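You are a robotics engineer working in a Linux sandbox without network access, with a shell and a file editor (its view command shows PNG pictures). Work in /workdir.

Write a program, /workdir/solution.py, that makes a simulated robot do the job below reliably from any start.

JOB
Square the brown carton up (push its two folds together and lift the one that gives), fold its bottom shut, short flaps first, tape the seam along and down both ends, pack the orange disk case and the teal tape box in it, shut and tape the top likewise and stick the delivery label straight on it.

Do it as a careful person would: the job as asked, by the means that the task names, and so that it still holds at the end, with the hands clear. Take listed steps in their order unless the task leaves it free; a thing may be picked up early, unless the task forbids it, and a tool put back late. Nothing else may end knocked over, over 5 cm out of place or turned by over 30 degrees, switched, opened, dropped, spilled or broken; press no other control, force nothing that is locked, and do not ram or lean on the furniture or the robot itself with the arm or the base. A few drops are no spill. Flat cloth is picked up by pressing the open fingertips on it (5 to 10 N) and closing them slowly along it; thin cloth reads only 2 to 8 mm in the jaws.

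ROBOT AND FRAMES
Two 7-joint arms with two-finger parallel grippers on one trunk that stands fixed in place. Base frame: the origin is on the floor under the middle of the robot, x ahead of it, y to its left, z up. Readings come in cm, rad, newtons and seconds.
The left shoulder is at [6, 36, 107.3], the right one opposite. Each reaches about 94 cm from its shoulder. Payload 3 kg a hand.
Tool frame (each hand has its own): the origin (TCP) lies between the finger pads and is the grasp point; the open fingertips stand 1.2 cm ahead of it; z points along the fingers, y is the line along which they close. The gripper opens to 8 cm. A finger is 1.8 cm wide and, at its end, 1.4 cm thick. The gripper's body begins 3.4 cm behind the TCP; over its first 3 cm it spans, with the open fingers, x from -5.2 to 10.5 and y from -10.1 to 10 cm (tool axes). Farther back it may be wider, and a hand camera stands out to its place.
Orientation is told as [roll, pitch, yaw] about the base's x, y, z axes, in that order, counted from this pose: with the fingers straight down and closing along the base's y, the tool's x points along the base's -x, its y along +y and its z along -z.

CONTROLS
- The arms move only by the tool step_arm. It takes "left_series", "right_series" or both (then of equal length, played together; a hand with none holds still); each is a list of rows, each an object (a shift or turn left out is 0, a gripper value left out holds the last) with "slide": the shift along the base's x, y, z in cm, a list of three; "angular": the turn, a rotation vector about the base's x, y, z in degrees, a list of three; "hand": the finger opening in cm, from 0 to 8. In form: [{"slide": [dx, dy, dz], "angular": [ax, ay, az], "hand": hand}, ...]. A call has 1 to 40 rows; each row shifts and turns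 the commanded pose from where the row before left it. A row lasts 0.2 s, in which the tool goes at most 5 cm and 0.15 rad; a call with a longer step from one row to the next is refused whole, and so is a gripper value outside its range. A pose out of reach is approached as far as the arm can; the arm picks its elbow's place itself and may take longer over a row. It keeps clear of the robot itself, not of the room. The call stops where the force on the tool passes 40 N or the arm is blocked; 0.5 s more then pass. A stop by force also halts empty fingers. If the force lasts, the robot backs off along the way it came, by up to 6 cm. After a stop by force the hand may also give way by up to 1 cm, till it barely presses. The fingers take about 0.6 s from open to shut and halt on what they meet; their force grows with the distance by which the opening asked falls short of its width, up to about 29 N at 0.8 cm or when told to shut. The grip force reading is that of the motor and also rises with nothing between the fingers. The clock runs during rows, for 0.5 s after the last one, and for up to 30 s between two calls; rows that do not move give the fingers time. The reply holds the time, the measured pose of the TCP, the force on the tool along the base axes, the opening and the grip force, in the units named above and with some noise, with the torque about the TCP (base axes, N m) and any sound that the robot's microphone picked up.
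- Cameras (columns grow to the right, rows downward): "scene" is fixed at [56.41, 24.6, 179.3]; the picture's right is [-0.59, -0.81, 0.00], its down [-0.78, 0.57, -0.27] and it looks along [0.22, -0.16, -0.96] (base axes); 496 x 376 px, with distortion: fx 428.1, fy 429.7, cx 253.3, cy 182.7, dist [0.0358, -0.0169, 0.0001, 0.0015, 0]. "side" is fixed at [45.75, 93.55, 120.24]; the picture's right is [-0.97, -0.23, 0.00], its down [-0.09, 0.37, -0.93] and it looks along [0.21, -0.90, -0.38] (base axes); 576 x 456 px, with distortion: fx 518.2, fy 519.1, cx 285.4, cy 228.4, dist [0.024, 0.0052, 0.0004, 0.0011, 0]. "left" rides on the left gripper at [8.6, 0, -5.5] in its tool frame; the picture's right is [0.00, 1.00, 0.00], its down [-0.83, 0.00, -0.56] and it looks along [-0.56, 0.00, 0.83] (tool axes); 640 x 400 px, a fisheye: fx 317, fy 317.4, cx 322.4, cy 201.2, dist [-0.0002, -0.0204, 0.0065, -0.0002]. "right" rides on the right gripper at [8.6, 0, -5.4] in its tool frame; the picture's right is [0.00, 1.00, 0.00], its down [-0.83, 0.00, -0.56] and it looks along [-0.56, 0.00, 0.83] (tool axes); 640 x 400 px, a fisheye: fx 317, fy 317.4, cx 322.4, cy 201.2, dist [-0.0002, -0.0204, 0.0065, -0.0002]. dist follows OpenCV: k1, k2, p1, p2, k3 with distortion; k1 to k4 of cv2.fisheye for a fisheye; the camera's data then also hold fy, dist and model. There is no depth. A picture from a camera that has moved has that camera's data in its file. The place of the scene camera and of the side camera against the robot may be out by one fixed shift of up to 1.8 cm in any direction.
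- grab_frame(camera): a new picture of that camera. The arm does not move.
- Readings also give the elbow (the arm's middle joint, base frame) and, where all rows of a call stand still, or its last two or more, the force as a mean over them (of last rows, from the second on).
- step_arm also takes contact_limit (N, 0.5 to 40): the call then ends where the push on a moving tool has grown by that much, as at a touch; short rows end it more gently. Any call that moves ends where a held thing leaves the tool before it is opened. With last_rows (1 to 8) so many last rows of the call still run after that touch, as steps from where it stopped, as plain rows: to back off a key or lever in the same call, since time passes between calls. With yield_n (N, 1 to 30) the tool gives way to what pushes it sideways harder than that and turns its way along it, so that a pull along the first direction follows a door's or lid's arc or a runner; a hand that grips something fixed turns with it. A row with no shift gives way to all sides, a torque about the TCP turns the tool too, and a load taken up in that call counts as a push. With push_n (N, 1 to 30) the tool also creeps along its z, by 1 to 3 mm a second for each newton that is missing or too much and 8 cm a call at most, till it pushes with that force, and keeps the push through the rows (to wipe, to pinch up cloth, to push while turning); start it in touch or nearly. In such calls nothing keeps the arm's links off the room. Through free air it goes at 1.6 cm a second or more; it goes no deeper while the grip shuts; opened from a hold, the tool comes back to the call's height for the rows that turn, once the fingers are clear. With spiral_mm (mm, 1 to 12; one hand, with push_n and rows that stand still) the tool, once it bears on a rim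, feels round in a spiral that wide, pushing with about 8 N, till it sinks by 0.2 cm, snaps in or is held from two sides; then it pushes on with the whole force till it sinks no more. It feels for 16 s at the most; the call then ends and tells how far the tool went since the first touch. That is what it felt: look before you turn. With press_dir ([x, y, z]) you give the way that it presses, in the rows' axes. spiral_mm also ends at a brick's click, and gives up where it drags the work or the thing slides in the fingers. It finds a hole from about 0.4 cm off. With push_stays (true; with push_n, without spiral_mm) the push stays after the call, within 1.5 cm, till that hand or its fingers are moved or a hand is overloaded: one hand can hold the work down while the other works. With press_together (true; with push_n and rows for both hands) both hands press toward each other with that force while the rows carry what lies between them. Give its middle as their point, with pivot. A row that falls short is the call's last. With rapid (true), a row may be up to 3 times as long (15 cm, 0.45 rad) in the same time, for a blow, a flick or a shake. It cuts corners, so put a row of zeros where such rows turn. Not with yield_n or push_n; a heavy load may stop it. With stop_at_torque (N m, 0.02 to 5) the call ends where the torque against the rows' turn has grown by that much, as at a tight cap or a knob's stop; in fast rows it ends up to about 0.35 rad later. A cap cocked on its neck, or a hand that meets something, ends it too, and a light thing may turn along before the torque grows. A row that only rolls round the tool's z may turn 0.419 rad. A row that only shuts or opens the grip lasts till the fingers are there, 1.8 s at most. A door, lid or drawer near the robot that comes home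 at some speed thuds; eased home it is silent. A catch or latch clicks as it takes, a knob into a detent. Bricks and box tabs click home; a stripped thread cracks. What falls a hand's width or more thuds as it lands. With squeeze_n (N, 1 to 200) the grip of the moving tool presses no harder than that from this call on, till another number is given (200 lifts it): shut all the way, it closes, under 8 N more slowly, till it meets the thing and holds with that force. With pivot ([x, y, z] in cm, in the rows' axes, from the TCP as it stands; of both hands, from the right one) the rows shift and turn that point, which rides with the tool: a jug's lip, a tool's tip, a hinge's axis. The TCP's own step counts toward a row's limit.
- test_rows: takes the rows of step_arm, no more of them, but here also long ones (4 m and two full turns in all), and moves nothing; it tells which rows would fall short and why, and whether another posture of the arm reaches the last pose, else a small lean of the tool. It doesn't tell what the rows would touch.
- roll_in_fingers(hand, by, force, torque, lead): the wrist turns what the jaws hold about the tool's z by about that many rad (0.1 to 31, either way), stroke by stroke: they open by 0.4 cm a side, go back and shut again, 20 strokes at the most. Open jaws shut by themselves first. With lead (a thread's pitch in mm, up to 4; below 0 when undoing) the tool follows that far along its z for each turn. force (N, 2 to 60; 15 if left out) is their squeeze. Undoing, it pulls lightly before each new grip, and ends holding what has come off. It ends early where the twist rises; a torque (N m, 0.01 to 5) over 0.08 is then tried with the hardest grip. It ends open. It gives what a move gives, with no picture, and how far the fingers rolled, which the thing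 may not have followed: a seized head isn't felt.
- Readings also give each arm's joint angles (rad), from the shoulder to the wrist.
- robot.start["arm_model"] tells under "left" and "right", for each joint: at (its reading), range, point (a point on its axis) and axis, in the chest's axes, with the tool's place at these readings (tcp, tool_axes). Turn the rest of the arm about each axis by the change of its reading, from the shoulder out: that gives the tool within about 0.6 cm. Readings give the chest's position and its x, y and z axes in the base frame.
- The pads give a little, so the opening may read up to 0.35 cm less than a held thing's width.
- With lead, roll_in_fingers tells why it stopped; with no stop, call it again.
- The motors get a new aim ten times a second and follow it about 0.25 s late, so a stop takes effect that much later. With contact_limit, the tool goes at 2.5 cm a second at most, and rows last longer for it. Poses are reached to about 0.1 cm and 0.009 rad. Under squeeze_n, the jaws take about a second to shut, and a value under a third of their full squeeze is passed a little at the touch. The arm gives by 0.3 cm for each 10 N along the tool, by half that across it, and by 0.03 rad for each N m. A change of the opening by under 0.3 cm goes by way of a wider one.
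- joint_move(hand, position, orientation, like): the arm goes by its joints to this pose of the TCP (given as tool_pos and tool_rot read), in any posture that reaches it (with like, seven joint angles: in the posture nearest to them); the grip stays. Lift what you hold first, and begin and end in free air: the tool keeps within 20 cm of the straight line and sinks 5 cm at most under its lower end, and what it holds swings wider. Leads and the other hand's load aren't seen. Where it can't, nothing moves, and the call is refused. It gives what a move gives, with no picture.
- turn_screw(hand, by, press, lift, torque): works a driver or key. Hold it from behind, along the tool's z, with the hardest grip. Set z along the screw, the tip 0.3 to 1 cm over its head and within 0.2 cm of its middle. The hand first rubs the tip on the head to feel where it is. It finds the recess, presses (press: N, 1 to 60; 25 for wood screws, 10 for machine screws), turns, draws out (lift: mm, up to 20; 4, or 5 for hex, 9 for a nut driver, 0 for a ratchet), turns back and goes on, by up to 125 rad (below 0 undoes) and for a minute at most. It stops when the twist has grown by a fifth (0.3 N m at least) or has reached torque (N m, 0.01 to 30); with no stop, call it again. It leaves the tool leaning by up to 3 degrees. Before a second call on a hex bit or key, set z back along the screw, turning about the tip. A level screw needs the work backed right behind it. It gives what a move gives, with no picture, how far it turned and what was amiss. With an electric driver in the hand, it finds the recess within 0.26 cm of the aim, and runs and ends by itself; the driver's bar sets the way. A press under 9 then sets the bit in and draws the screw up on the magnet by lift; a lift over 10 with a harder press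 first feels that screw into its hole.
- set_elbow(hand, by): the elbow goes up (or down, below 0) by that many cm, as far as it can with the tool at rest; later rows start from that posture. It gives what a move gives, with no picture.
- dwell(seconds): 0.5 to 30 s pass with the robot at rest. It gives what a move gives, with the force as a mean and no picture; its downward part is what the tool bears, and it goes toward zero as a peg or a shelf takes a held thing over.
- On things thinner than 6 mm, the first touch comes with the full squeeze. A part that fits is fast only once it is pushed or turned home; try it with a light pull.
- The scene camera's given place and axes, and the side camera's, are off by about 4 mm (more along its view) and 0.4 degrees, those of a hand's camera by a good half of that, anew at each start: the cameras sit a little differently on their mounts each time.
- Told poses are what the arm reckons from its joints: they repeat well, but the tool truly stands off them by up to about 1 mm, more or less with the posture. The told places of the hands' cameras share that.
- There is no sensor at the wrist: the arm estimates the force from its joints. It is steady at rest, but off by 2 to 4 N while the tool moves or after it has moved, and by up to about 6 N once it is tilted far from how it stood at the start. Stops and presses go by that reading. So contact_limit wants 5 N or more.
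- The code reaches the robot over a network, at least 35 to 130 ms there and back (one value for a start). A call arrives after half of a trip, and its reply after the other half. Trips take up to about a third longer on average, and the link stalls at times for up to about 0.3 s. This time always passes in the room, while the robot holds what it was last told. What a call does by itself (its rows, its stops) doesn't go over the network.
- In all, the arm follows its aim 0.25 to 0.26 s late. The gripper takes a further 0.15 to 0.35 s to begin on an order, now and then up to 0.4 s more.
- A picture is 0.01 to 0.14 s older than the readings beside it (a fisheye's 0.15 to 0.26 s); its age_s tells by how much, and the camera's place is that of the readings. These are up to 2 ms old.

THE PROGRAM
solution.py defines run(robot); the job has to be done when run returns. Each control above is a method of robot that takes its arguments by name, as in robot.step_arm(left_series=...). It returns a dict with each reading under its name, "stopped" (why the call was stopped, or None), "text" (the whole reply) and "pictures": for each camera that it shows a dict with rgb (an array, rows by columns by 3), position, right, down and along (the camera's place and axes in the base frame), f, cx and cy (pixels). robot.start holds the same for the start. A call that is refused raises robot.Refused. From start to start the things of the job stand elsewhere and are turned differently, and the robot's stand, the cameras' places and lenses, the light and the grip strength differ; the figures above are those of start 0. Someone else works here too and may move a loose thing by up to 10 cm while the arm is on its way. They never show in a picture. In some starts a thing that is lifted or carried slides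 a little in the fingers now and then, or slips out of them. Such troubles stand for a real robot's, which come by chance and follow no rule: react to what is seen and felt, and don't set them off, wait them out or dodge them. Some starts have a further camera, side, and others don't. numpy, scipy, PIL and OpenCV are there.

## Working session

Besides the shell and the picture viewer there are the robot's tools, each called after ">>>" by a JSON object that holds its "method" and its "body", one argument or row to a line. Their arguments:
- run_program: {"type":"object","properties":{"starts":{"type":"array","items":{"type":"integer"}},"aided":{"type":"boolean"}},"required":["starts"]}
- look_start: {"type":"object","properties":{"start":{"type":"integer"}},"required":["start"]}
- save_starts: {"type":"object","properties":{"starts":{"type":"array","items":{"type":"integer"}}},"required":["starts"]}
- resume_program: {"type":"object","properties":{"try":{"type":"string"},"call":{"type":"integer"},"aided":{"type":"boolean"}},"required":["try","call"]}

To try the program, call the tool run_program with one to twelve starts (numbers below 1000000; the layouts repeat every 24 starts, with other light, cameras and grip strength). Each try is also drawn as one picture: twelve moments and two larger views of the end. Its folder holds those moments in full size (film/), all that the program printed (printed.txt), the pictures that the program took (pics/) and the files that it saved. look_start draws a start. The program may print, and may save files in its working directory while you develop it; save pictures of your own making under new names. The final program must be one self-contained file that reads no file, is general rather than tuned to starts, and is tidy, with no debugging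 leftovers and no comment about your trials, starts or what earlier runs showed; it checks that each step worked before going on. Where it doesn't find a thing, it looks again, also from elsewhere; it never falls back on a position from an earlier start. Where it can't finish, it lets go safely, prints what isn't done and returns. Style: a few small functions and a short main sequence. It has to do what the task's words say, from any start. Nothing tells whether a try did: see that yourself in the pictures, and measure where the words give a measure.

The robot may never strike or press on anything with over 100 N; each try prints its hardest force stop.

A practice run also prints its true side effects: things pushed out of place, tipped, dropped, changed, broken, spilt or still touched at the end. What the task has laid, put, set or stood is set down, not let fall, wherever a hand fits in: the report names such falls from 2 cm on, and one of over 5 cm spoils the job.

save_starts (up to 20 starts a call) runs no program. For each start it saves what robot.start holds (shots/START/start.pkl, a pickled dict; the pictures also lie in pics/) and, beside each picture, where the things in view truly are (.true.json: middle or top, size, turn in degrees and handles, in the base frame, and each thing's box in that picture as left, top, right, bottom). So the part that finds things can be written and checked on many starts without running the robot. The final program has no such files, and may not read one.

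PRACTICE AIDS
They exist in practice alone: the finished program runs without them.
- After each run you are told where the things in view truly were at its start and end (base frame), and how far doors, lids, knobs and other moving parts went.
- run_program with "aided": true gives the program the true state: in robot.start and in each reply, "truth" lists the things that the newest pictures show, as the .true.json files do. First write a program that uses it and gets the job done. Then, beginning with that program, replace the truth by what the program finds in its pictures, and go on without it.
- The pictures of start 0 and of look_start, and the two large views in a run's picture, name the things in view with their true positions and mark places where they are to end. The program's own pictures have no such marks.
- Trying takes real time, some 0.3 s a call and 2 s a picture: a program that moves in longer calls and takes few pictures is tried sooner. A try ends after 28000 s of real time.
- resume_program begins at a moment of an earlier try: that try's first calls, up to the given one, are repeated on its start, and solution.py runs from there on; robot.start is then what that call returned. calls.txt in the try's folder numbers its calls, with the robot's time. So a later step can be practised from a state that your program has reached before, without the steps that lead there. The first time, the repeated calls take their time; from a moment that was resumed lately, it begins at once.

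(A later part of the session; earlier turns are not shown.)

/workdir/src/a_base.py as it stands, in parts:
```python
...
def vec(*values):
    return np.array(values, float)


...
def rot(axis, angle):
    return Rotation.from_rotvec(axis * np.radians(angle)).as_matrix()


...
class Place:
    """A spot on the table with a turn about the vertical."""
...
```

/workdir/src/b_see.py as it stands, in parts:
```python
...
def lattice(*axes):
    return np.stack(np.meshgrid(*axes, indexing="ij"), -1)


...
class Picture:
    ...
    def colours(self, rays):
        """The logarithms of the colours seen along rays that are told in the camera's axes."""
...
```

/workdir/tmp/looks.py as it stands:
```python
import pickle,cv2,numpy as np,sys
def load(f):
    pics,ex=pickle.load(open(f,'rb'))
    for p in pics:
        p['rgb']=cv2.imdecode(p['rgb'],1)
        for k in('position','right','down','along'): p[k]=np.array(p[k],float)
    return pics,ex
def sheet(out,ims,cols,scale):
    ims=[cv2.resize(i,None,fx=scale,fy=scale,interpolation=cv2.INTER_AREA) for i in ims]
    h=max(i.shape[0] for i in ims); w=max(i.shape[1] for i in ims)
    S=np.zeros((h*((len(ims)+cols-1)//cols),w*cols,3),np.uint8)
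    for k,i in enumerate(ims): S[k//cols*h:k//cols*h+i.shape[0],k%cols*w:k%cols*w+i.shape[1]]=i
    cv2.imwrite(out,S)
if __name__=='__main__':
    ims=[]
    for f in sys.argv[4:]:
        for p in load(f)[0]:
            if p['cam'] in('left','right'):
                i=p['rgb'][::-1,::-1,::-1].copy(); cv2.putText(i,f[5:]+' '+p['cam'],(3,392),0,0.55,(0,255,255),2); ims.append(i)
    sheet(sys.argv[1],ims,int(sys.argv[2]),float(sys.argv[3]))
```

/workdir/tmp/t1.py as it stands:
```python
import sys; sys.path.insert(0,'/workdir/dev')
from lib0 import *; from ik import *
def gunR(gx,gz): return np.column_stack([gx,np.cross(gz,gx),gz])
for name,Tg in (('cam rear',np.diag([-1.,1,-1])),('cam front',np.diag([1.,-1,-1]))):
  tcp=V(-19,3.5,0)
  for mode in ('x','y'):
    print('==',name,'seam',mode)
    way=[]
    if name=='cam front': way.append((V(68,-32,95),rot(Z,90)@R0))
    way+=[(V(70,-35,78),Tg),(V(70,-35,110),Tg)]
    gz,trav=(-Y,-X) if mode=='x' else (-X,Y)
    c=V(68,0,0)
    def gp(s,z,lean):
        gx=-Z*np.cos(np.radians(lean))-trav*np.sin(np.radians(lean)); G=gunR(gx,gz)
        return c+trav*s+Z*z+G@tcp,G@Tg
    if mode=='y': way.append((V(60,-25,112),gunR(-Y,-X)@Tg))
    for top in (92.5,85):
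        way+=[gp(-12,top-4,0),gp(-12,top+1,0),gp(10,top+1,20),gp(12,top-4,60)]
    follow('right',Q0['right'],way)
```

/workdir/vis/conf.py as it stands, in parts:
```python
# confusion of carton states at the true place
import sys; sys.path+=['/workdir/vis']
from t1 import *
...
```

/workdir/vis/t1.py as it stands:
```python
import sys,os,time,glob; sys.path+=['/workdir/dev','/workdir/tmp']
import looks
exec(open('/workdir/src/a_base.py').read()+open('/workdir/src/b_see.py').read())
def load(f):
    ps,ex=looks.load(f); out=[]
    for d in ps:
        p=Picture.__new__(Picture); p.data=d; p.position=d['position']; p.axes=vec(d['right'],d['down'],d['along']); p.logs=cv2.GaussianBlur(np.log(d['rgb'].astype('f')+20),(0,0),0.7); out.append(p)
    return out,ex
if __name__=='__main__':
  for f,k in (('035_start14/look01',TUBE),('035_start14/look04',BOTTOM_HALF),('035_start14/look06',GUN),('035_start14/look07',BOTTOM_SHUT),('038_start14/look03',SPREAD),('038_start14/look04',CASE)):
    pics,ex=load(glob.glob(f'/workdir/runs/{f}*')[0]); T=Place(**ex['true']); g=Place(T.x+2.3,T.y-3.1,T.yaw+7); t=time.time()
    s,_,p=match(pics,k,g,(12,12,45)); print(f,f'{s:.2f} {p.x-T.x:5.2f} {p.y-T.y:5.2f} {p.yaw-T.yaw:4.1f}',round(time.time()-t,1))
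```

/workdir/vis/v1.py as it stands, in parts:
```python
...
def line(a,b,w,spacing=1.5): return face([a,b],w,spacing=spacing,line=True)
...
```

View /workdir/tmp/o.png

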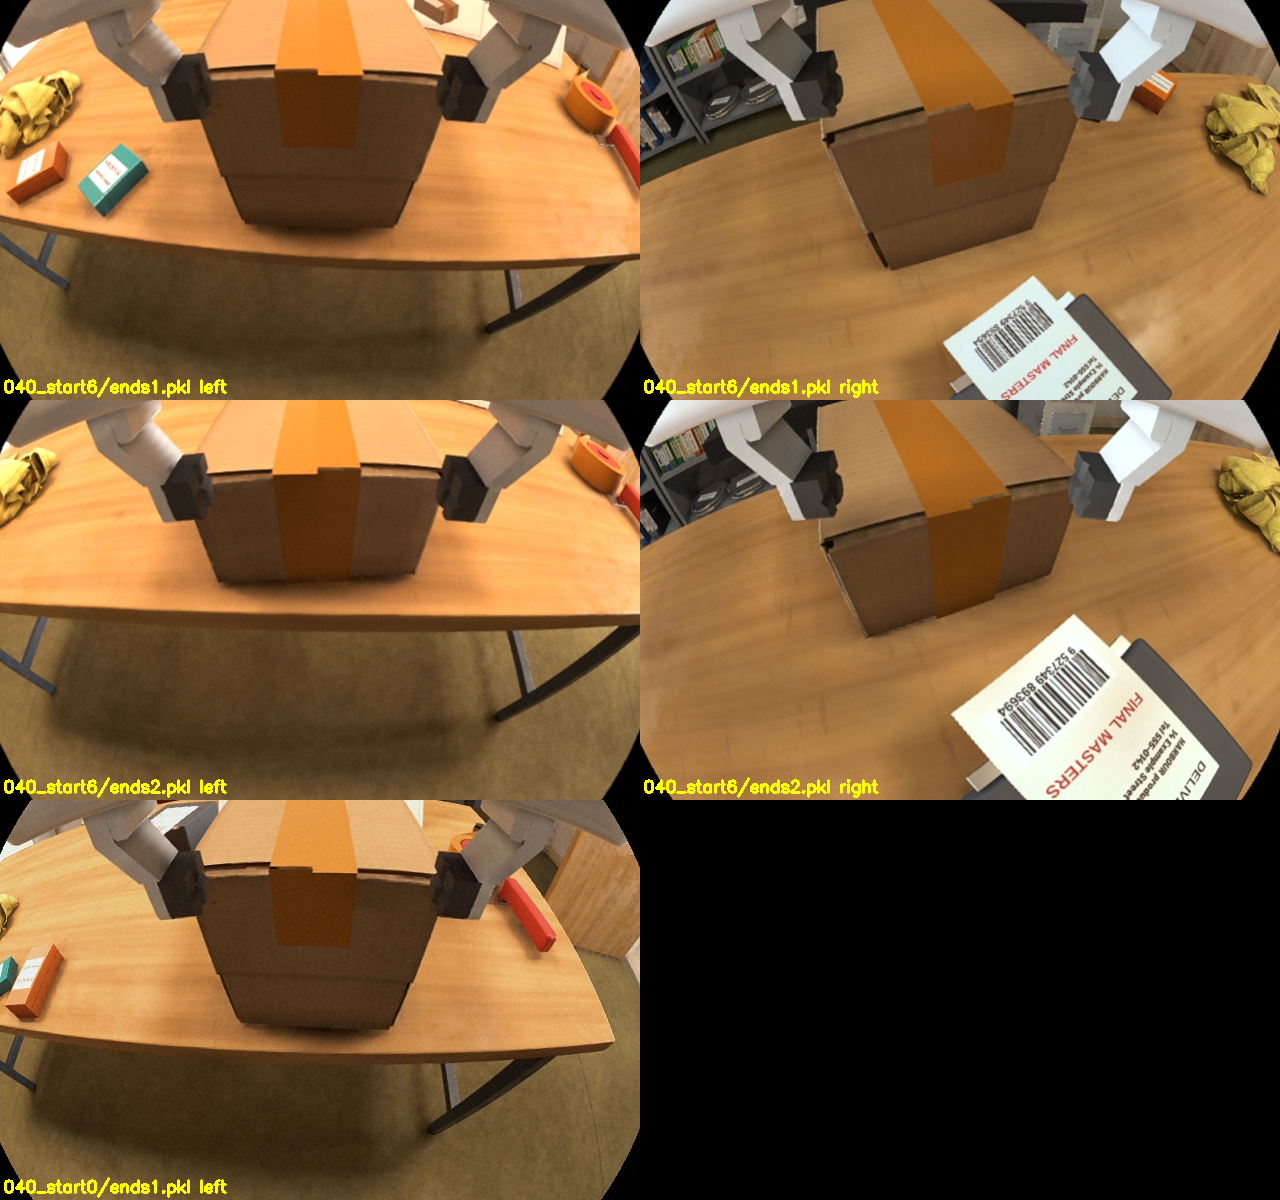

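```bash
cd /workdir && sed -n 455,461p runs/040_start0/solution.py | cut -c1-140; for a in "0 1[4-8]" "18 1[4-7]" "7 2[5-8]" "18 3[3-5]" "18 99" "0 19[01]"; do set -- $a; echo == $1; grep "^#$2 " runs/040_start$1/moves.txt | cut -c1-180; done; grep -A8 "^#17 " runs/040_start0/texts.txt | cut -c1-200;  grep -A8 "^#99 " runs/040_start18/texts.txt | cut -c1-200; cat dev/mock.py; cat tmp/dry.py
```

```text
    if not arms.move(side, pose(start, height - 0.5), step=0.3, contact_limit=6):
        raise Failed("the fingertips met nothing")
    height -= pose(start, height)[0][2] - arms.aim[side][0][2] + 0.3
    halfway = start.toward(Place(goal.x, goal.y, start.yaw), 0.5)
    arms.move(side, *[pose(start, height)] * 2, pose(halfway, height), *[pose(goal, height)] * 3, step=1.2, turn=3)
    arms.move(side, pose(goal, 20))

== 0
#14 make_room:422 t33.9 | l p[62.09 38.46 96.95] F[1.1 -1.8 -0.1] o8.02 g0 | r p[51.97 -29.97 108.98] F[-0.5 -0.1 -2.7] o8.02 g0  
#15 slide:454 t35.9 | l p[73.17 38.37 79.94] F[0.6 -1.6 -0.1] o1.98 g0 | r p[51.96 -29.98 108.99] F[-1.5 -1.0 -0.4] o8.02 g0  
#16 slide:455 t37.8 | l p[73.18 38.34 78.79] F[0.9 -1.4 1.3] o1.98 g0 | r p[51.97 -29.97 108.98] F[-1.2 -0.6 -1.5] o8.02 g0  stopped in row 6 (left hand): the force on the tool cha
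#17 slide:459 t40.9 | l p[66.2 46.84 78.68] F[1.0 -0.9 1.2] o2.01 g0 | r p[51.97 -29.99 108.97] F[0.2 -0.2 -0.9] o8.02 g0  stopped in row 13 (left hand): the force on the tool pass
#18 back_off:441 t41.9 | l p[66.22 46.85 78.68] F[0.6 -0.7 0.1] o1.98 g0 | r p[51.97 -29.97 112.03] F[-1.0 0.6 -2.8] o8.02 g0  
== 18
#14 make_room:422 t34.0 | l p[57.62 22.81 96.99] F[0.6 -0.4 -1.2] o8.0 g0 | r p[52.07 -30.07 108.84] F[0.8 -1.4 0.6] o8.0 g0  
#15 slide:454 t36.0 | l p[68.66 22.84 80.0] F[1.4 0.0 -0.4] o1.98 g0 | r p[52.01 -30.05 108.91] F[0.0 0.1 -0.4] o8.0 g0  
#16 slide:455 t38.0 | l p[68.72 22.83 78.7] F[0.3 -0.1 0.5] o1.98 g0 | r p[52.03 -30.05 108.9] F[-0.9 -0.6 0.7] o8.0 g0  stopped in row 6 (left hand): the force on the tool changed
#17 slide:459 t42.4 | l p[64.9 38.66 78.65] F[0.8 0.2 0.5] o1.98 g0 | r p[52.03 -30.02 108.9] F[-0.7 0.6 0.7] o8.0 g0  stopped in row 19 (left hand): the force on the tool passed i
== 7
#25 make_room:422 t55.6 | l p[57.21 19.4 97.0] F[0.3 -1.1 -1.2] o8.0 g0 | r p[51.97 -30.02 108.94] F[0.4 0.3 -0.1] o8.0 g0  
#26 slide:454 t57.6 | l p[68.4 19.34 79.94] F[-1.5 -0.4 0.7] o1.95 g0 | r p[51.98 -29.98 108.99] F[0.4 0.1 -0.3] o8.0 g0  
#27 slide:455 t59.6 | l p[68.4 19.45 78.66] F[-0.2 -0.9 -0.5] o1.95 g0 | r p[52.0 -29.97 108.97] F[1.4 0.7 0.1] o8.0 g0  stopped in row 6 (left hand): the force on the tool changed
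#28 slide:459 t63.2 | l p[65.23 33.27 78.63] F[-0.2 -0.1 1.4] o1.95 g0 | r p[52.0 -29.97 108.97] F[0.0 1.0 -0.4] o8.0 g0  stopped in row 16 (left hand): the force on the tool passe
== 18
#33 make_room:422 t65.2 | l p[63.82 9.07 97.02] F[1.3 -0.8 -1.4] o7.98 g0 | r p[51.99 -30.05 109.06] F[0.5 -2.1 3.5] o8.0 g0  
#34 slide:454 t68.0 | l p[74.78 8.69 80.96] F[1.5 0.0 -0.6] o2.02 g0 | r p[52.0 -30.04 109.02] F[0.4 0.8 1.1] o8.0 g0  
#35 slide:455 t69.8 | l p[74.79 8.7 79.3] F[0.9 0.1 -1.0] o2.02 g0 | r p[52.0 -30.04 109.02] F[0.4 -0.7 1.4] o8.0 g0  
== 18
#99 carry:473 t195.6 | l p[65.76 18.68 88.17] F[2.9 0.7 -4.1] o4.99 g0 | r p[69.36 -19.99 88.13] F[-1.9 2.9 -5.4] o4.99 g0  stopped in row 22 (left hand): the force on the tool pas
== 0
#190 run_tape:626 t396.0 | l p[65.37 7.35 93.87] F[2.5 -2.7 13.7] o7.94 g0 | r p[44.67 1.28 102.69] F[-6.4 -3.1 -2.7] o2.28 g29  
#191 run_tape:628 t400.5 | l p[65.36 7.35 93.87] F[0.7 -1.6 14.6] o7.94 g0 | r p[53.29 -20.76 122.78] F[-5.1 -3.6 -4.2] o2.2 g28 snap 
#17 time_s: 40.9
left_tool_pos: [66.2, 46.84, 78.68]
left_tool_rot: [-0.003, -0.06, -0.002]
left_contact_force: [1.0, -0.9, 1.2]
left_wrist_torque: [0.25, 0.39, -0.07]
left_opening: 2.01
left_grip_force: 0.5
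left_joint angles: [-0.243, 0.623, 0.059, 2.005, -0.047, 0.457, -0.155]
left_elbow: [30.49, 41.59, 128.2]
#99 time_s: 195.6
left_tool_pos: [65.76, 18.68, 88.17]
left_tool_rot: [-1.566, 0.002, 0.133]
left_contact_force: [2.9, 0.7, -4.1]
left_wrist_torque: [-0.07, -0.1, -0.29]
left_opening: 4.99
left_grip_force: 0.0
left_joint angles: [-0.489, 0.798, 0.497, 1.92, 1.405, 1.257, -1.056]
left_elbow: [32.3, 45.5, 124.19]
import numpy as np, itertools
from scipy.spatial.transform import Rotation as Rot
from scipy.spatial import cKDTree
import ik
R0=np.diag([-1.,1,-1])
def box(x,y,z,st=1.2):
    ax=[np.linspace(a,b,max(2,int((b-a)/st)+2)) for a,b in (x,y,z)]
    return np.array([p for p in itertools.product(*ax) if any(abs(p[i]-l[0])<1e-9 or abs(p[i]-l[1])<1e-9 for i,l in enumerate((x,y,z)))])
def ball(r,n=80):
    i=np.arange(n)+0.5; z=1-2*i/n; a=i*2.39996; return r*np.c_[np.sqrt(1-z*z)*np.cos(a),np.sqrt(1-z*z)*np.sin(a),z]
BODY=np.vstack([box((-2.2,2.2),(-10.1,10.1),(-7,-3.4)),box((-3.2,3.2),(-10.1,10.1),(-11.5,-7)),box((-5.2,-2.9),(-2.1,2.1),(-8.6,-4.2)),box((7.6,10.3),(-1.3,1.3),(-6.9,-4.1))]+[ball(5)+[0,0,z] for z in (-15,-19,-23)])
def hand_pts(g):
    return np.vstack([BODY]+[box((-0.9,0.9),sorted((s*g/2,s*(g/2+1.4))),(-3.4,1.2)) for s in (1,-1)])
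class Mock:
    class Refused(Exception): pass
    def __init__(s,q=None,quiet=False):
        s.q={h:np.array(q[h] if q else ik.Q0[h]) for h in ('left','right')}; s.g={'left':8,'right':8}; s.t=0; s.n=0; s.quiet=quiet
        s.cmd={h:ik.fk(h,s.q[h])[:2] for h in s.q}; s.start=s.read(); s.obst={}
    def read(s):
        r={'stopped':None,'text':'','time_s':round(s.t,1)}
        for h,q in s.q.items():
            p,R,P,A=ik.fk(h,q)
            r.update({h+'_tool_pos':p.round(2).tolist(),h+'_tool_rot':Rot.from_matrix(R@R0.T).as_euler('xyz').tolist(),h+'_contact_force':[0,0,0],h+'_wrist_torque':[0,0,0],h+'_opening':s.g[h],h+'_grip_force':0,h+'_joint angles':q.round(2).tolist()})
        return r
    def pts(s,h):
        p,R,P,A=ik.fk(h,s.q[h])
        arm=[ball(r,50)+P[3]+(P[4]-P[3])*t for t,r in ((0,6.5),(0.25,6.5),(0.5,5.5),(0.75,5),(1,6))]
        return np.vstack([p+hand_pts(s.g[h])@R.T]+arm)
    def step_arm(s,left_series=None,right_series=None,**k):
        ser={h:r for h,r in (('left',left_series),('right',right_series)) if r}; n=len(next(iter(ser.values()))); assert n<=40
        mg={h:(9,0) for h in ser}; err={h:0 for h in ser}; low={h:999 for h in ser}; dmin=999
        for i in range(n):
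            for h,rows in ser.items():
                row=rows[i]; p,R=s.cmd[h]; d=np.array(row.get('slide',[0,0,0])); a=np.radians(row.get('angular',[0,0,0]))
                assert np.linalg.norm(d)<=5.001 and np.linalg.norm(a)<=0.1501,(h,i,d,a)
                s.cmd[h]=(p+d,Rot.from_rotvec(a).as_matrix()@R); s.g[h]=row.get('hand',s.g[h])
                s.q[h],ep,er,P=ik.ik(h,s.q[h],*s.cmd[h]); lo,hi=ik.lim(h).T; m=np.minimum(s.q[h]-lo,hi-s.q[h])
                mg[h]=min(mg[h],(round(m.min(),2),int(m.argmin())+1)); err[h]=max(err[h],ep+10*er)
            A={h:s.pts(h) for h in s.q}
            for h in ser: low[h]=min(low[h],A[h][A[h][:,0]>50][:,2].min() if (A[h][:,0]>50).any() else 999)
            dmin=min(dmin,cKDTree(A['left']).query(A['right'])[0].min())
        s.t+=0.2*n+0.6; s.n+=1
        bad=dmin<2 or any(mg[h][0]<0.2 or err[h]>0.15 for h in ser)
        if bad or not s.quiet: print('!!' if bad else '  ',s.n,f'rows {n} gap {dmin:.1f}',*[f'| {h[0]} margin {mg[h][0]} j{mg[h][1]} err {err[h]:.1f} low {low[h]:.1f}' for h in ser])
        return s.read()
    def dwell(s,seconds): s.t+=seconds; return s.read()
import sys,warnings,os; sys.path.insert(0,'/workdir/dev'); warnings.simplefilter('ignore'); os.chdir('/workdir/tmp')
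import mock
exec(compile(open('/workdir/solution.py').read(),'solution.py','exec'))
edge,gx,gy,lx,ly,lyaw=map(float,sys.argv[1:7])
m=mock.Mock(quiet=True)
_st=m.step_arm
def st(**k):
    import io,contextlib
    f=sys._getframe(1)
    while f.f_code.co_name in('call','follow','move','both','grip','roll'): f=f.f_back
    o=io.StringIO()
    with contextlib.redirect_stdout(o): r=_st(**k)
    if o.getvalue(): print(f.f_code.co_name,f.f_lineno,o.getvalue().strip())
    if 'contact_limit' in k: r['stopped']='as much as was asked'
    return r
m.step_arm=st
Arms.grip=lambda s,side,o,**k:(s.move(side,s.shifted(side,0,o or (5.5 if k.get('squeeze_n')==25 else 2.2))),5.5 if k.get('squeeze_n')==25 else 2.2)[1]
grab=lambda a,c:{}
true_place=lambda a,t,g,p:g
true_survey=lambda a,p:(edge,Place(edge+16,gy+28,20),Place(gx,gy,3),Place(lx,ly,lyaw),{CASE:Place(edge+8,ly,70),TAPE_BOX:Place(lx-10,ly-4,0)})
run(m); print('time',m.t,'calls',m.n)
```

View /workdir/runs/040_start18/film.png

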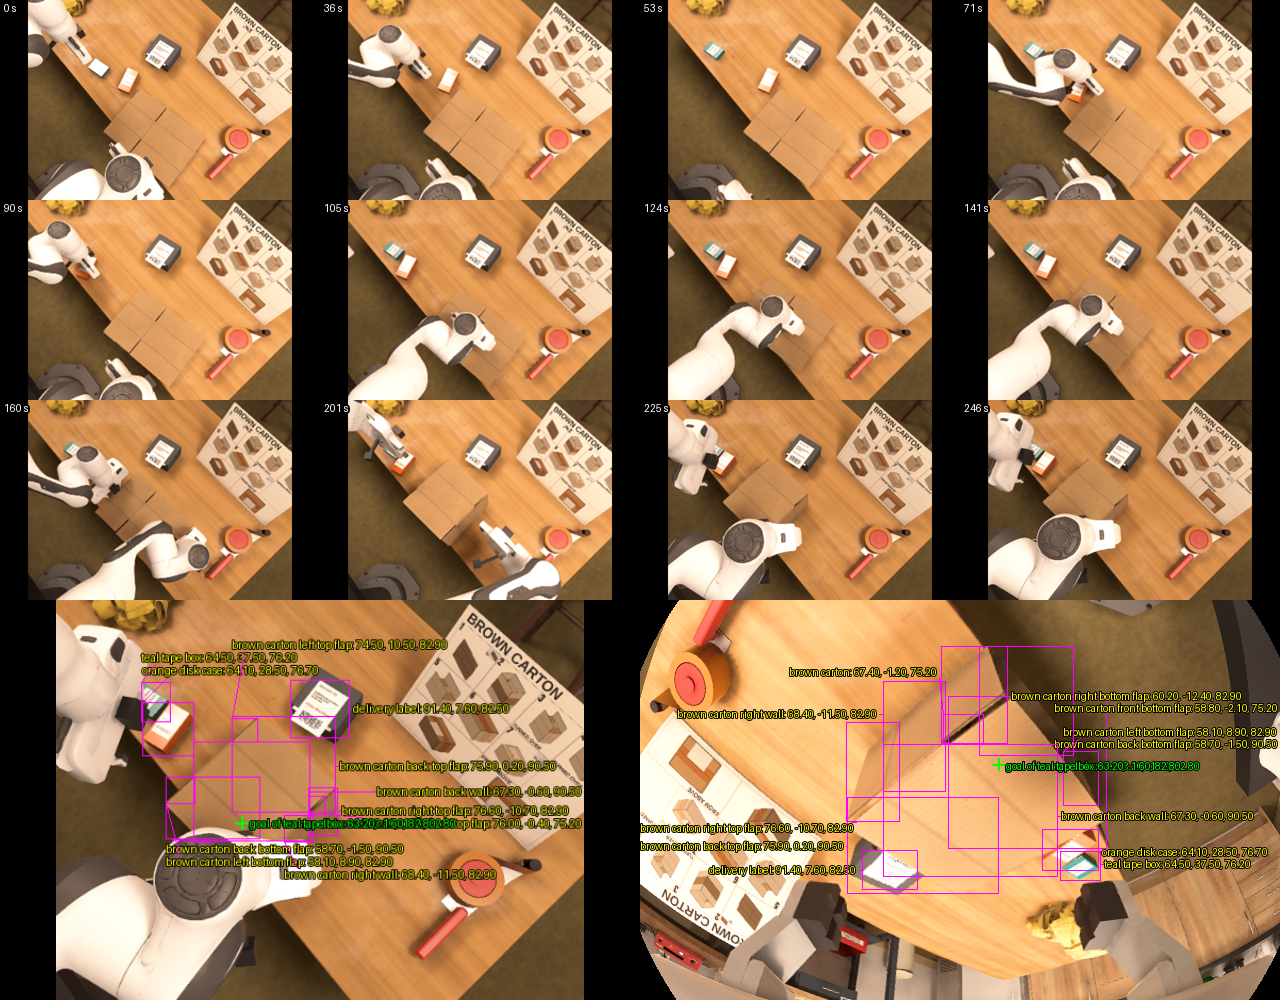

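```bash
cd /workdir && for s in 039_start14 040_start0 040_start6 040_start7 040_start18; do echo $s; grep -E "slide:45[45689]" runs/$s/moves.txt | grep -v "slide:454" | head -9| cut -c1-125 | sed 's/ g0//g'; done; cat dev/ik.py; python3 -c "
import pickle; L=pickle.load(open('tmp/layouts.pkl','rb')); print(type(L), L[0] if 0 in L or isinstance(L,list) else list(L.items())[0])" | cut -c1-1500
```

```text
039_start14
#17 slide:458 t40.2 | l p[59.9 42.59 78.65] F[1.2 -2.0 8.9] o1.99 | r p[52.02 -30.0 109.03] F[0.0 -0.1 0.5] o8.01  
#18 slide:459 t41.9 | l p[59.72 42.62 96.14] F[-0.5 -0.7 0.3] o1.99 | r p[52.05 -29.97 109.01] F[0.8 0.5 -0.4] o8.01  
#28 slide:458 t58.6 | l p[59.86 29.42 79.66] F[-2.4 -2.8 6.8] o1.99 | r p[52.02 -30.0 109.03] F[0.8 0.3 -1.4] o8.01  
#29 slide:459 t60.3 | l p[59.82 29.57 96.1] F[-1.0 -1.8 -0.5] o2.03 | r p[52.06 -29.98 109.02] F[0.9 -0.3 -2.4] o8.01  
#41 slide:458 t79.3 | l p[52.02 29.99 108.97] F[-0.7 -0.1 -0.3] o8.01 | r p[65.94 -5.5 77.54] F[-0.3 -1.5 6.8] o8.01  
#42 slide:459 t81.0 | l p[52.05 29.99 108.96] F[-0.9 0.3 0.3] o8.01 | r p[65.85 -5.51 96.22] F[-0.7 1.5 0.1] o8.01  
040_start0
#16 slide:455 t37.8 | l p[73.18 38.34 78.79] F[0.9 -1.4 1.3] o1.98 | r p[51.97 -29.97 108.98] F[-1.2 -0.6 -1.5] o8.02  
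#17 slide:459 t40.9 | l p[66.2 46.84 78.68] F[1.0 -0.9 1.2] o2.01 | r p[51.97 -29.99 108.97] F[0.2 -0.2 -0.9] o8.02  st
#28 slide:455 t54.5 | l p[66.56 46.52 78.68] F[-0.4 0.6 2.0] o1.98 | r p[52.0 -30.01 109.0] F[-1.0 0.1 -1.4] o8.02  sto
#29 slide:459 t57.9 | l p[59.8 54.58 78.62] F[5.7 -3.4 6.7] o1.98 | r p[52.0 -30.03 109.0] F[-0.1 0.4 -2.0] o8.02  
#39 slide:455 t71.0 | l p[58.9 30.24 79.64] F[-0.8 1.0 1.4] o2.01 | r p[52.0 -30.01 109.0] F[-0.4 -1.5 -1.4] o8.02  sto
#40 slide:459 t74.3 | l p[59.76 41.62 79.62] F[-2.0 -4.1 5.3] o2.01 | r p[51.99 -30.02 109.01] F[-0.1 -0.2 -2.3] o8.02 
#52 slide:455 t93.7 | l p[52.07 38.52 108.89] F[1.3 -0.7 -0.2] o7.98 | r p[69.56 3.69 77.55] F[0.4 -0.7 -1.7] o8.02  st
#53 slide:459 t97.8 | l p[52.06 38.52 108.89] F[1.2 -0.5 0.5] o7.98 | r p[65.93 6.58 77.51] F[1.4 -0.6 4.5] o8.02  
#62 slide:455 t112.7 | l p[52.03 38.63 108.96] F[1.1 0.2 0.0] o7.98 | r p[67.3 5.54 77.59] F[0.6 0.9 -0.2] o8.02  stopp
040_start6
#16 slide:455 t40.0 | l p[64.51 -2.38 79.65] F[-0.9 0.5 -0.5] o2.06 | r p[52.03 -29.99 108.98] F[-0.7 0.4 0.4] o7.99  s
#17 slide:459 t47.8 | l p[60.13 33.73 79.62] F[1.7 -3.1 5.1] o2.04 | r p[52.03 -29.99 108.98] F[0.0 2.0 2.1] o7.99  
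#27 slide:455 t61.3 | l p[78.59 3.92 78.75] F[0.2 0.5 1.2] o1.97 | r p[52.03 -30.02 109.0] F[-0.5 0.8 0.3] o7.99  stopp
#28 slide:459 t67.1 | l p[59.89 20.43 78.62] F[1.4 -3.7 7.5] o1.95 | r p[52.02 -30.03 109.0] F[0.7 -0.6 1.7] o7.99  
#40 slide:455 t85.2 | l p[51.98 29.99 109.02] F[0.4 -0.2 0.4] o7.99 | r p[64.52 -33.0 77.5] F[-1.0 -0.3 1.9] o7.99  sto
#41 slide:459 t89.8 | l p[51.96 29.99 109.03] F[-0.4 0.8 0.2] o7.99 | r p[65.83 -14.5 77.49] F[0.1 -0.8 8.0] o7.99  
#50 slide:455 t103.4 | l p[51.93 29.99 109.02] F[0.1 -0.1 -0.2] o7.99 | r p[65.52 -16.18 77.52] F[-1.3 0.9 -0.4] o7.99 
#51 slide:459 t105.4 | l p[51.92 29.98 109.03] F[0.0 -1.2 -0.5] o7.99 | r p[65.94 -14.33 77.5] F[-3.5 -1.2 7.3] o7.99  
040_start7
#16 slide:455 t40.3 | l p[81.21 36.29 79.77] F[0.0 -2.1 -0.1] o1.95 | r p[51.97 -30.03 108.94] F[-0.3 1.3 -1.3] o8.0  s
#17 slide:459 t45.2 | l p[64.68 48.66 79.62] F[0.9 -2.2 5.7] o1.94 | r p[51.96 -30.04 108.94] F[-0.6 2.3 -0.8] o8.0  
#27 slide:455 t59.6 | l p[68.4 19.45 78.66] F[-0.2 -0.9 -0.5] o1.95 | r p[52.0 -29.97 108.97] F[1.4 0.7 0.1] o8.0  stop
#28 slide:459 t63.2 | l p[65.23 33.27 78.63] F[-0.2 -0.1 1.4] o1.95 | r p[52.0 -29.97 108.97] F[0.0 1.0 -0.4] o8.0  sto
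#39 slide:455 t78.7 | l p[66.16 31.14 78.65] F[0.4 -1.0 -1.7] o2.03 | r p[51.99 -30.02 109.04] F[-0.8 1.7 -1.2] o8.0  s
#40 slide:459 t80.9 | l p[64.8 35.57 78.63] F[0.6 -1.8 6.0] o2.05 | r p[51.99 -30.03 109.04] F[-0.2 0.3 -1.1] o8.0  
#52 slide:455 t99.4 | l p[52.12 32.58 109.02] F[0.1 1.3 -0.2] o7.98 | r p[73.99 -10.39 77.66] F[0.8 0.6 -0.2] o8.0  sto
#53 slide:459 t103.0 | l p[52.11 32.57 109.03] F[0.2 0.8 -1.2] o7.98 | r p[69.16 0.54 77.55] F[2.4 -2.6 5.4] o8.0  
040_start18
#16 slide:455 t38.0 | l p[68.72 22.83 78.7] F[0.3 -0.1 0.5] o1.98 | r p[52.03 -30.05 108.9] F[-0.9 -0.6 0.7] o8.0  stop
#17 slide:459 t42.4 | l p[64.9 38.66 78.65] F[0.8 0.2 0.5] o1.98 | r p[52.03 -30.02 108.9] F[-0.7 0.6 0.7] o8.0  stoppe
#35 slide:455 t69.8 | l p[74.79 8.7 79.3] F[0.9 0.1 -1.0] o2.02 | r p[52.0 -30.04 109.02] F[0.4 -0.7 1.4] o8.0  
#46 slide:455 t85.0 | l p[68.84 8.52 79.74] F[1.3 -2.1 0.2] o1.96 | r p[51.97 -30.02 109.07] F[1.4 0.6 1.6] o8.0  stopp
#47 slide:459 t89.7 | l p[64.86 26.4 79.66] F[2.8 -3.2 3.6] o1.93 | r p[51.97 -30.01 109.08] F[1.1 -0.9 -0.8] o8.0  
#59 slide:455 t106.8 | l p[51.97 29.99 109.0] F[1.2 -0.3 -2.1] o8.0 | r p[67.94 -16.17 77.56] F[0.7 -1.0 1.1] o8.0  sto
#60 slide:459 t109.8 | l p[51.96 29.99 109.0] F[0.4 -0.1 -1.1] o8.0 | r p[69.31 -8.5 77.57] F[1.5 -2.6 6.6] o8.0  
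#69 slide:455 t123.7 | l p[51.99 29.93 108.95] F[0.3 -0.7 -2.4] o8.0 | r p[68.52 -8.95 77.57] F[-0.5 0.6 1.9] o8.0  sto
#70 slide:459 t126.1 | l p[51.98 29.93 108.96] F[0.6 -0.5 -1.9] o8.0 | r p[69.37 -8.54 77.57] F[-0.3 -2.4 5.1] o8.0  
import numpy as np, pickle
from scipy.spatial.transform import Rotation as Rot
S=pickle.load(open('/workdir/shots/14/start.pkl','rb'))
CH=np.array([0,0,107.3])
def rod(a,t):
    K=np.array([[0,-a[2],a[1]],[a[2],0,-a[0]],[-a[1],a[0],0]]); return np.eye(3)+np.sin(t)*K+(1-np.cos(t))*K@K
def fk(h,q):
    m=S['arm_model'][h]; R=np.eye(3); t=np.zeros(3); P=[];A=[]
    for a,p,q0,qi in zip(m['axis'],m['point'],m['at'],q):
        a=np.array(a)/np.linalg.norm(a); p=np.array(p)
        P.append(R@p+t+CH); A.append(R@a)
        Q=rod(a,qi-q0); t=t+R@(p-Q@p); R=R@Q
    return R@np.array(m['tcp'])+t+CH, R@np.array(m['tool_axes']).T, np.array(P), np.array(A)
def lim(h): return np.array(S['arm_model'][h]['range'])
def ik(h,q,p,R,it=30,avoid=0.25):
    q=np.array(q,float); lo,hi=lim(h).T
    for _ in range(it):
        pp,RR,P,A=fk(h,q)
        e=np.r_[(p-pp)/30,Rot.from_matrix(R@RR.T).as_rotvec()]
        J=np.vstack([np.cross(A,pp-P).T/30,A.T])
        Ji=J.T@np.linalg.inv(J@J.T+1e-4*np.eye(6))
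        g=np.clip(lo+0.5-q,0,None)-np.clip(q-hi+0.5,0,None)
        dq=Ji@e+(np.eye(7)-Ji@J)@g*avoid
        dq*=min(1,0.2/(np.abs(dq).max()+1e-9))
        q=np.clip(q+dq,lo,hi)
        if np.abs(e).max()<2e-4 and _>2: break
    pp,RR,P,A=fk(h,q)
    return q,np.linalg.norm(p-pp),Rot.from_matrix(R@RR.T).magnitude(),P
def follow(h,q,way,verbose=True,tag=None):
    q=np.array(q,float); lo,hi=lim(h).T; worst=9
    for k,(p,R) in enumerate(way):
        p0,R0,_,_=fk(h,q); rv=Rot.from_matrix(R@R0.T).as_rotvec()
        n=int(max(1,np.linalg.norm(p-p0)/4,np.linalg.norm(rv)/0.12)); wm=9; we=0
        for i in range(1,n+1):
            q,ep,er,P=ik(h,q,p0+(p-p0)*i/n,Rot.from_rotvec(rv*i/n).as_matrix()@R0)
            wm=min(wm,np.minimum(q-lo,hi-q).min()); we=max(we,ep+er*10)
        worst=min(worst,wm if we<0.3 else -we)
        if verbose: print(tag[k] if tag else k,'q',np.round(q,2),'margin %.2f err %.2f'%(wm,we),'elbow',np.round(P[3]),'wrist',np.round(P[4]))
    return q,worst
Q0={h:np.array(S['arm_model'][h]['at']) for h in ('left','right')}
<class 'dict'> (51.60000000000011, {'flat': (68.89817672736716, 3.7563596678325606, -35.0), 'case': (58.1, 30.1, -85.0), 'teal': (72.7, 38.5, 31.0), 'label': (89.5, 28.2, -13.0), 'gun': (75.17, -28.14, 8.020487263302936)})
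```

```bash
cd /workdir && ls tmp/*card* pics 2>/dev/null | head; python3 - <<'E'
import sys; sys.path+=['vis','tmp']
import looks,cv2,numpy as np
a=looks.load('runs/039_start14/look15_BOTTOM_SHUT.pkl')[0][0]['rgb'][::-1,::-1,::-1]
b=looks.load('runs/039_start14/look27_TOP_SHUT.pkl')[0][1]['rgb'][::-1,::-1,::-1]
import glob
c=cv2.imread(sorted(glob.glob('runs/040_start18/pics/*scene.png'))[0]); print(c.shape)
z=lambda i:cv2.resize(i,(600,600),interpolation=cv2.INTER_CUBIC)
cv2.imwrite('tmp/o.png',np.hstack([z(b[50:230,440:620]),z(c[0:240,256:496])]))
E
```

```text
pics:
(376, 496, 3)
```

View /workdir/tmp/o.png

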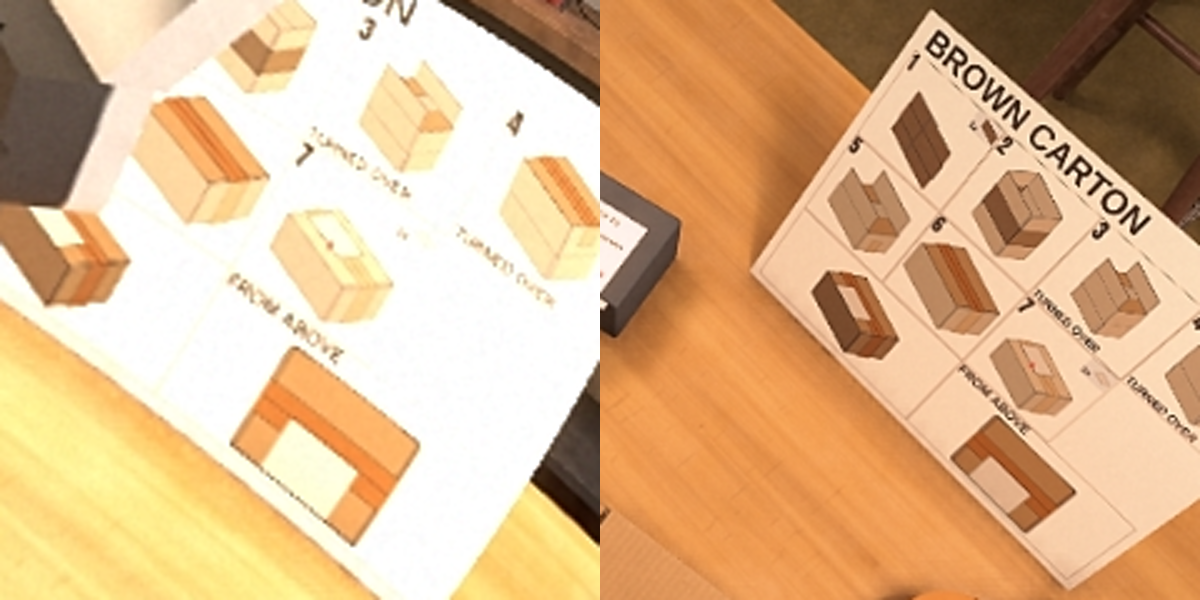

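```bash
cd /workdir && cat > vis/ends.py <<'E'
import sys; sys.path+=['/workdir/vis']
from t1 import *
ims=[]
for f in sys.argv[1:]:
    pics,ex=load(f); box=Place(**ex['found']); top=ex['top']
    for p in pics:
        sg=np.sign(p.position[0]-box.x)
        g=lattice(sg*10.85,np.arange(-8,8,.08),top-np.arange(-.5,10.5,.08))[0].transpose(1,0,2)
        pts=vec(box.x,box.y,75)+g@rot(Z,box.yaw).T
        c=p.colours((pts-p.position)@p.axes.T); im=np.clip((np.exp(c)-20)*1.5,0,255).astype('u1')[...,::-1].copy()
        r=c[...,0]-c[...,2]; d=r[:,88:112].mean(1)-np.r_[r[:,30:50].T,r[:,150:170].T].mean(0)
        print(f[5:],'far' if sg>0 else 'near',' '.join(f'{v:.2f}' for v in d[12:110:6]))
        for k in range(0,11): cv2.line(im,(0,int((k+.5)/.08)),(14 if k%5==0 else 6,int((k+.5)/.08)),(255,255,255))
        cv2.putText(im,f[5:].replace('start','').replace('.pkl','')+(' far' if sg>0 else ' near'),(3,132),0,.4,(0,255,255)); ims.append(im)
looks.sheet('tmp/o.png',ims,6,1)
E
python3 vis/ends.py runs/040_start6/ends[12].pkl runs/040_start0/ends[12].pkl
```

```text
040_start6/ends1.pkl near 0.61 0.60 0.59 0.57 0.57 0.57 0.59 0.58 0.58 0.59 0.58 0.51 0.02 0.00 0.01 -0.01 0.00
040_start6/ends1.pkl far 0.36 0.25 0.24 0.25 0.27 0.28 0.33 0.34 0.37 0.42 0.41 0.46 0.42 0.02 0.01 0.00 0.00
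040_start6/ends2.pkl near 0.53 0.51 0.52 0.50 0.53 0.53 0.53 0.53 0.55 0.55 0.53 0.53 0.54 0.56 0.57 0.54 0.52
040_start6/ends2.pkl far 0.64 0.57 0.54 0.53 0.56 0.56 0.56 0.57 0.56 0.56 0.57 0.57 0.57 0.58 0.57 0.55 0.55
040_start0/ends1.pkl near 0.69 0.65 0.63 0.62 0.63 0.63 0.63 0.64 0.64 0.64 0.63 0.64 0.05 0.01 0.01 0.00 0.00
040_start0/ends2.pkl near 0.70 0.65 0.64 0.62 0.61 0.61 0.60 0.62 0.63 0.64 0.61 0.59 0.02 0.01 -0.01 -0.00 0.00
```

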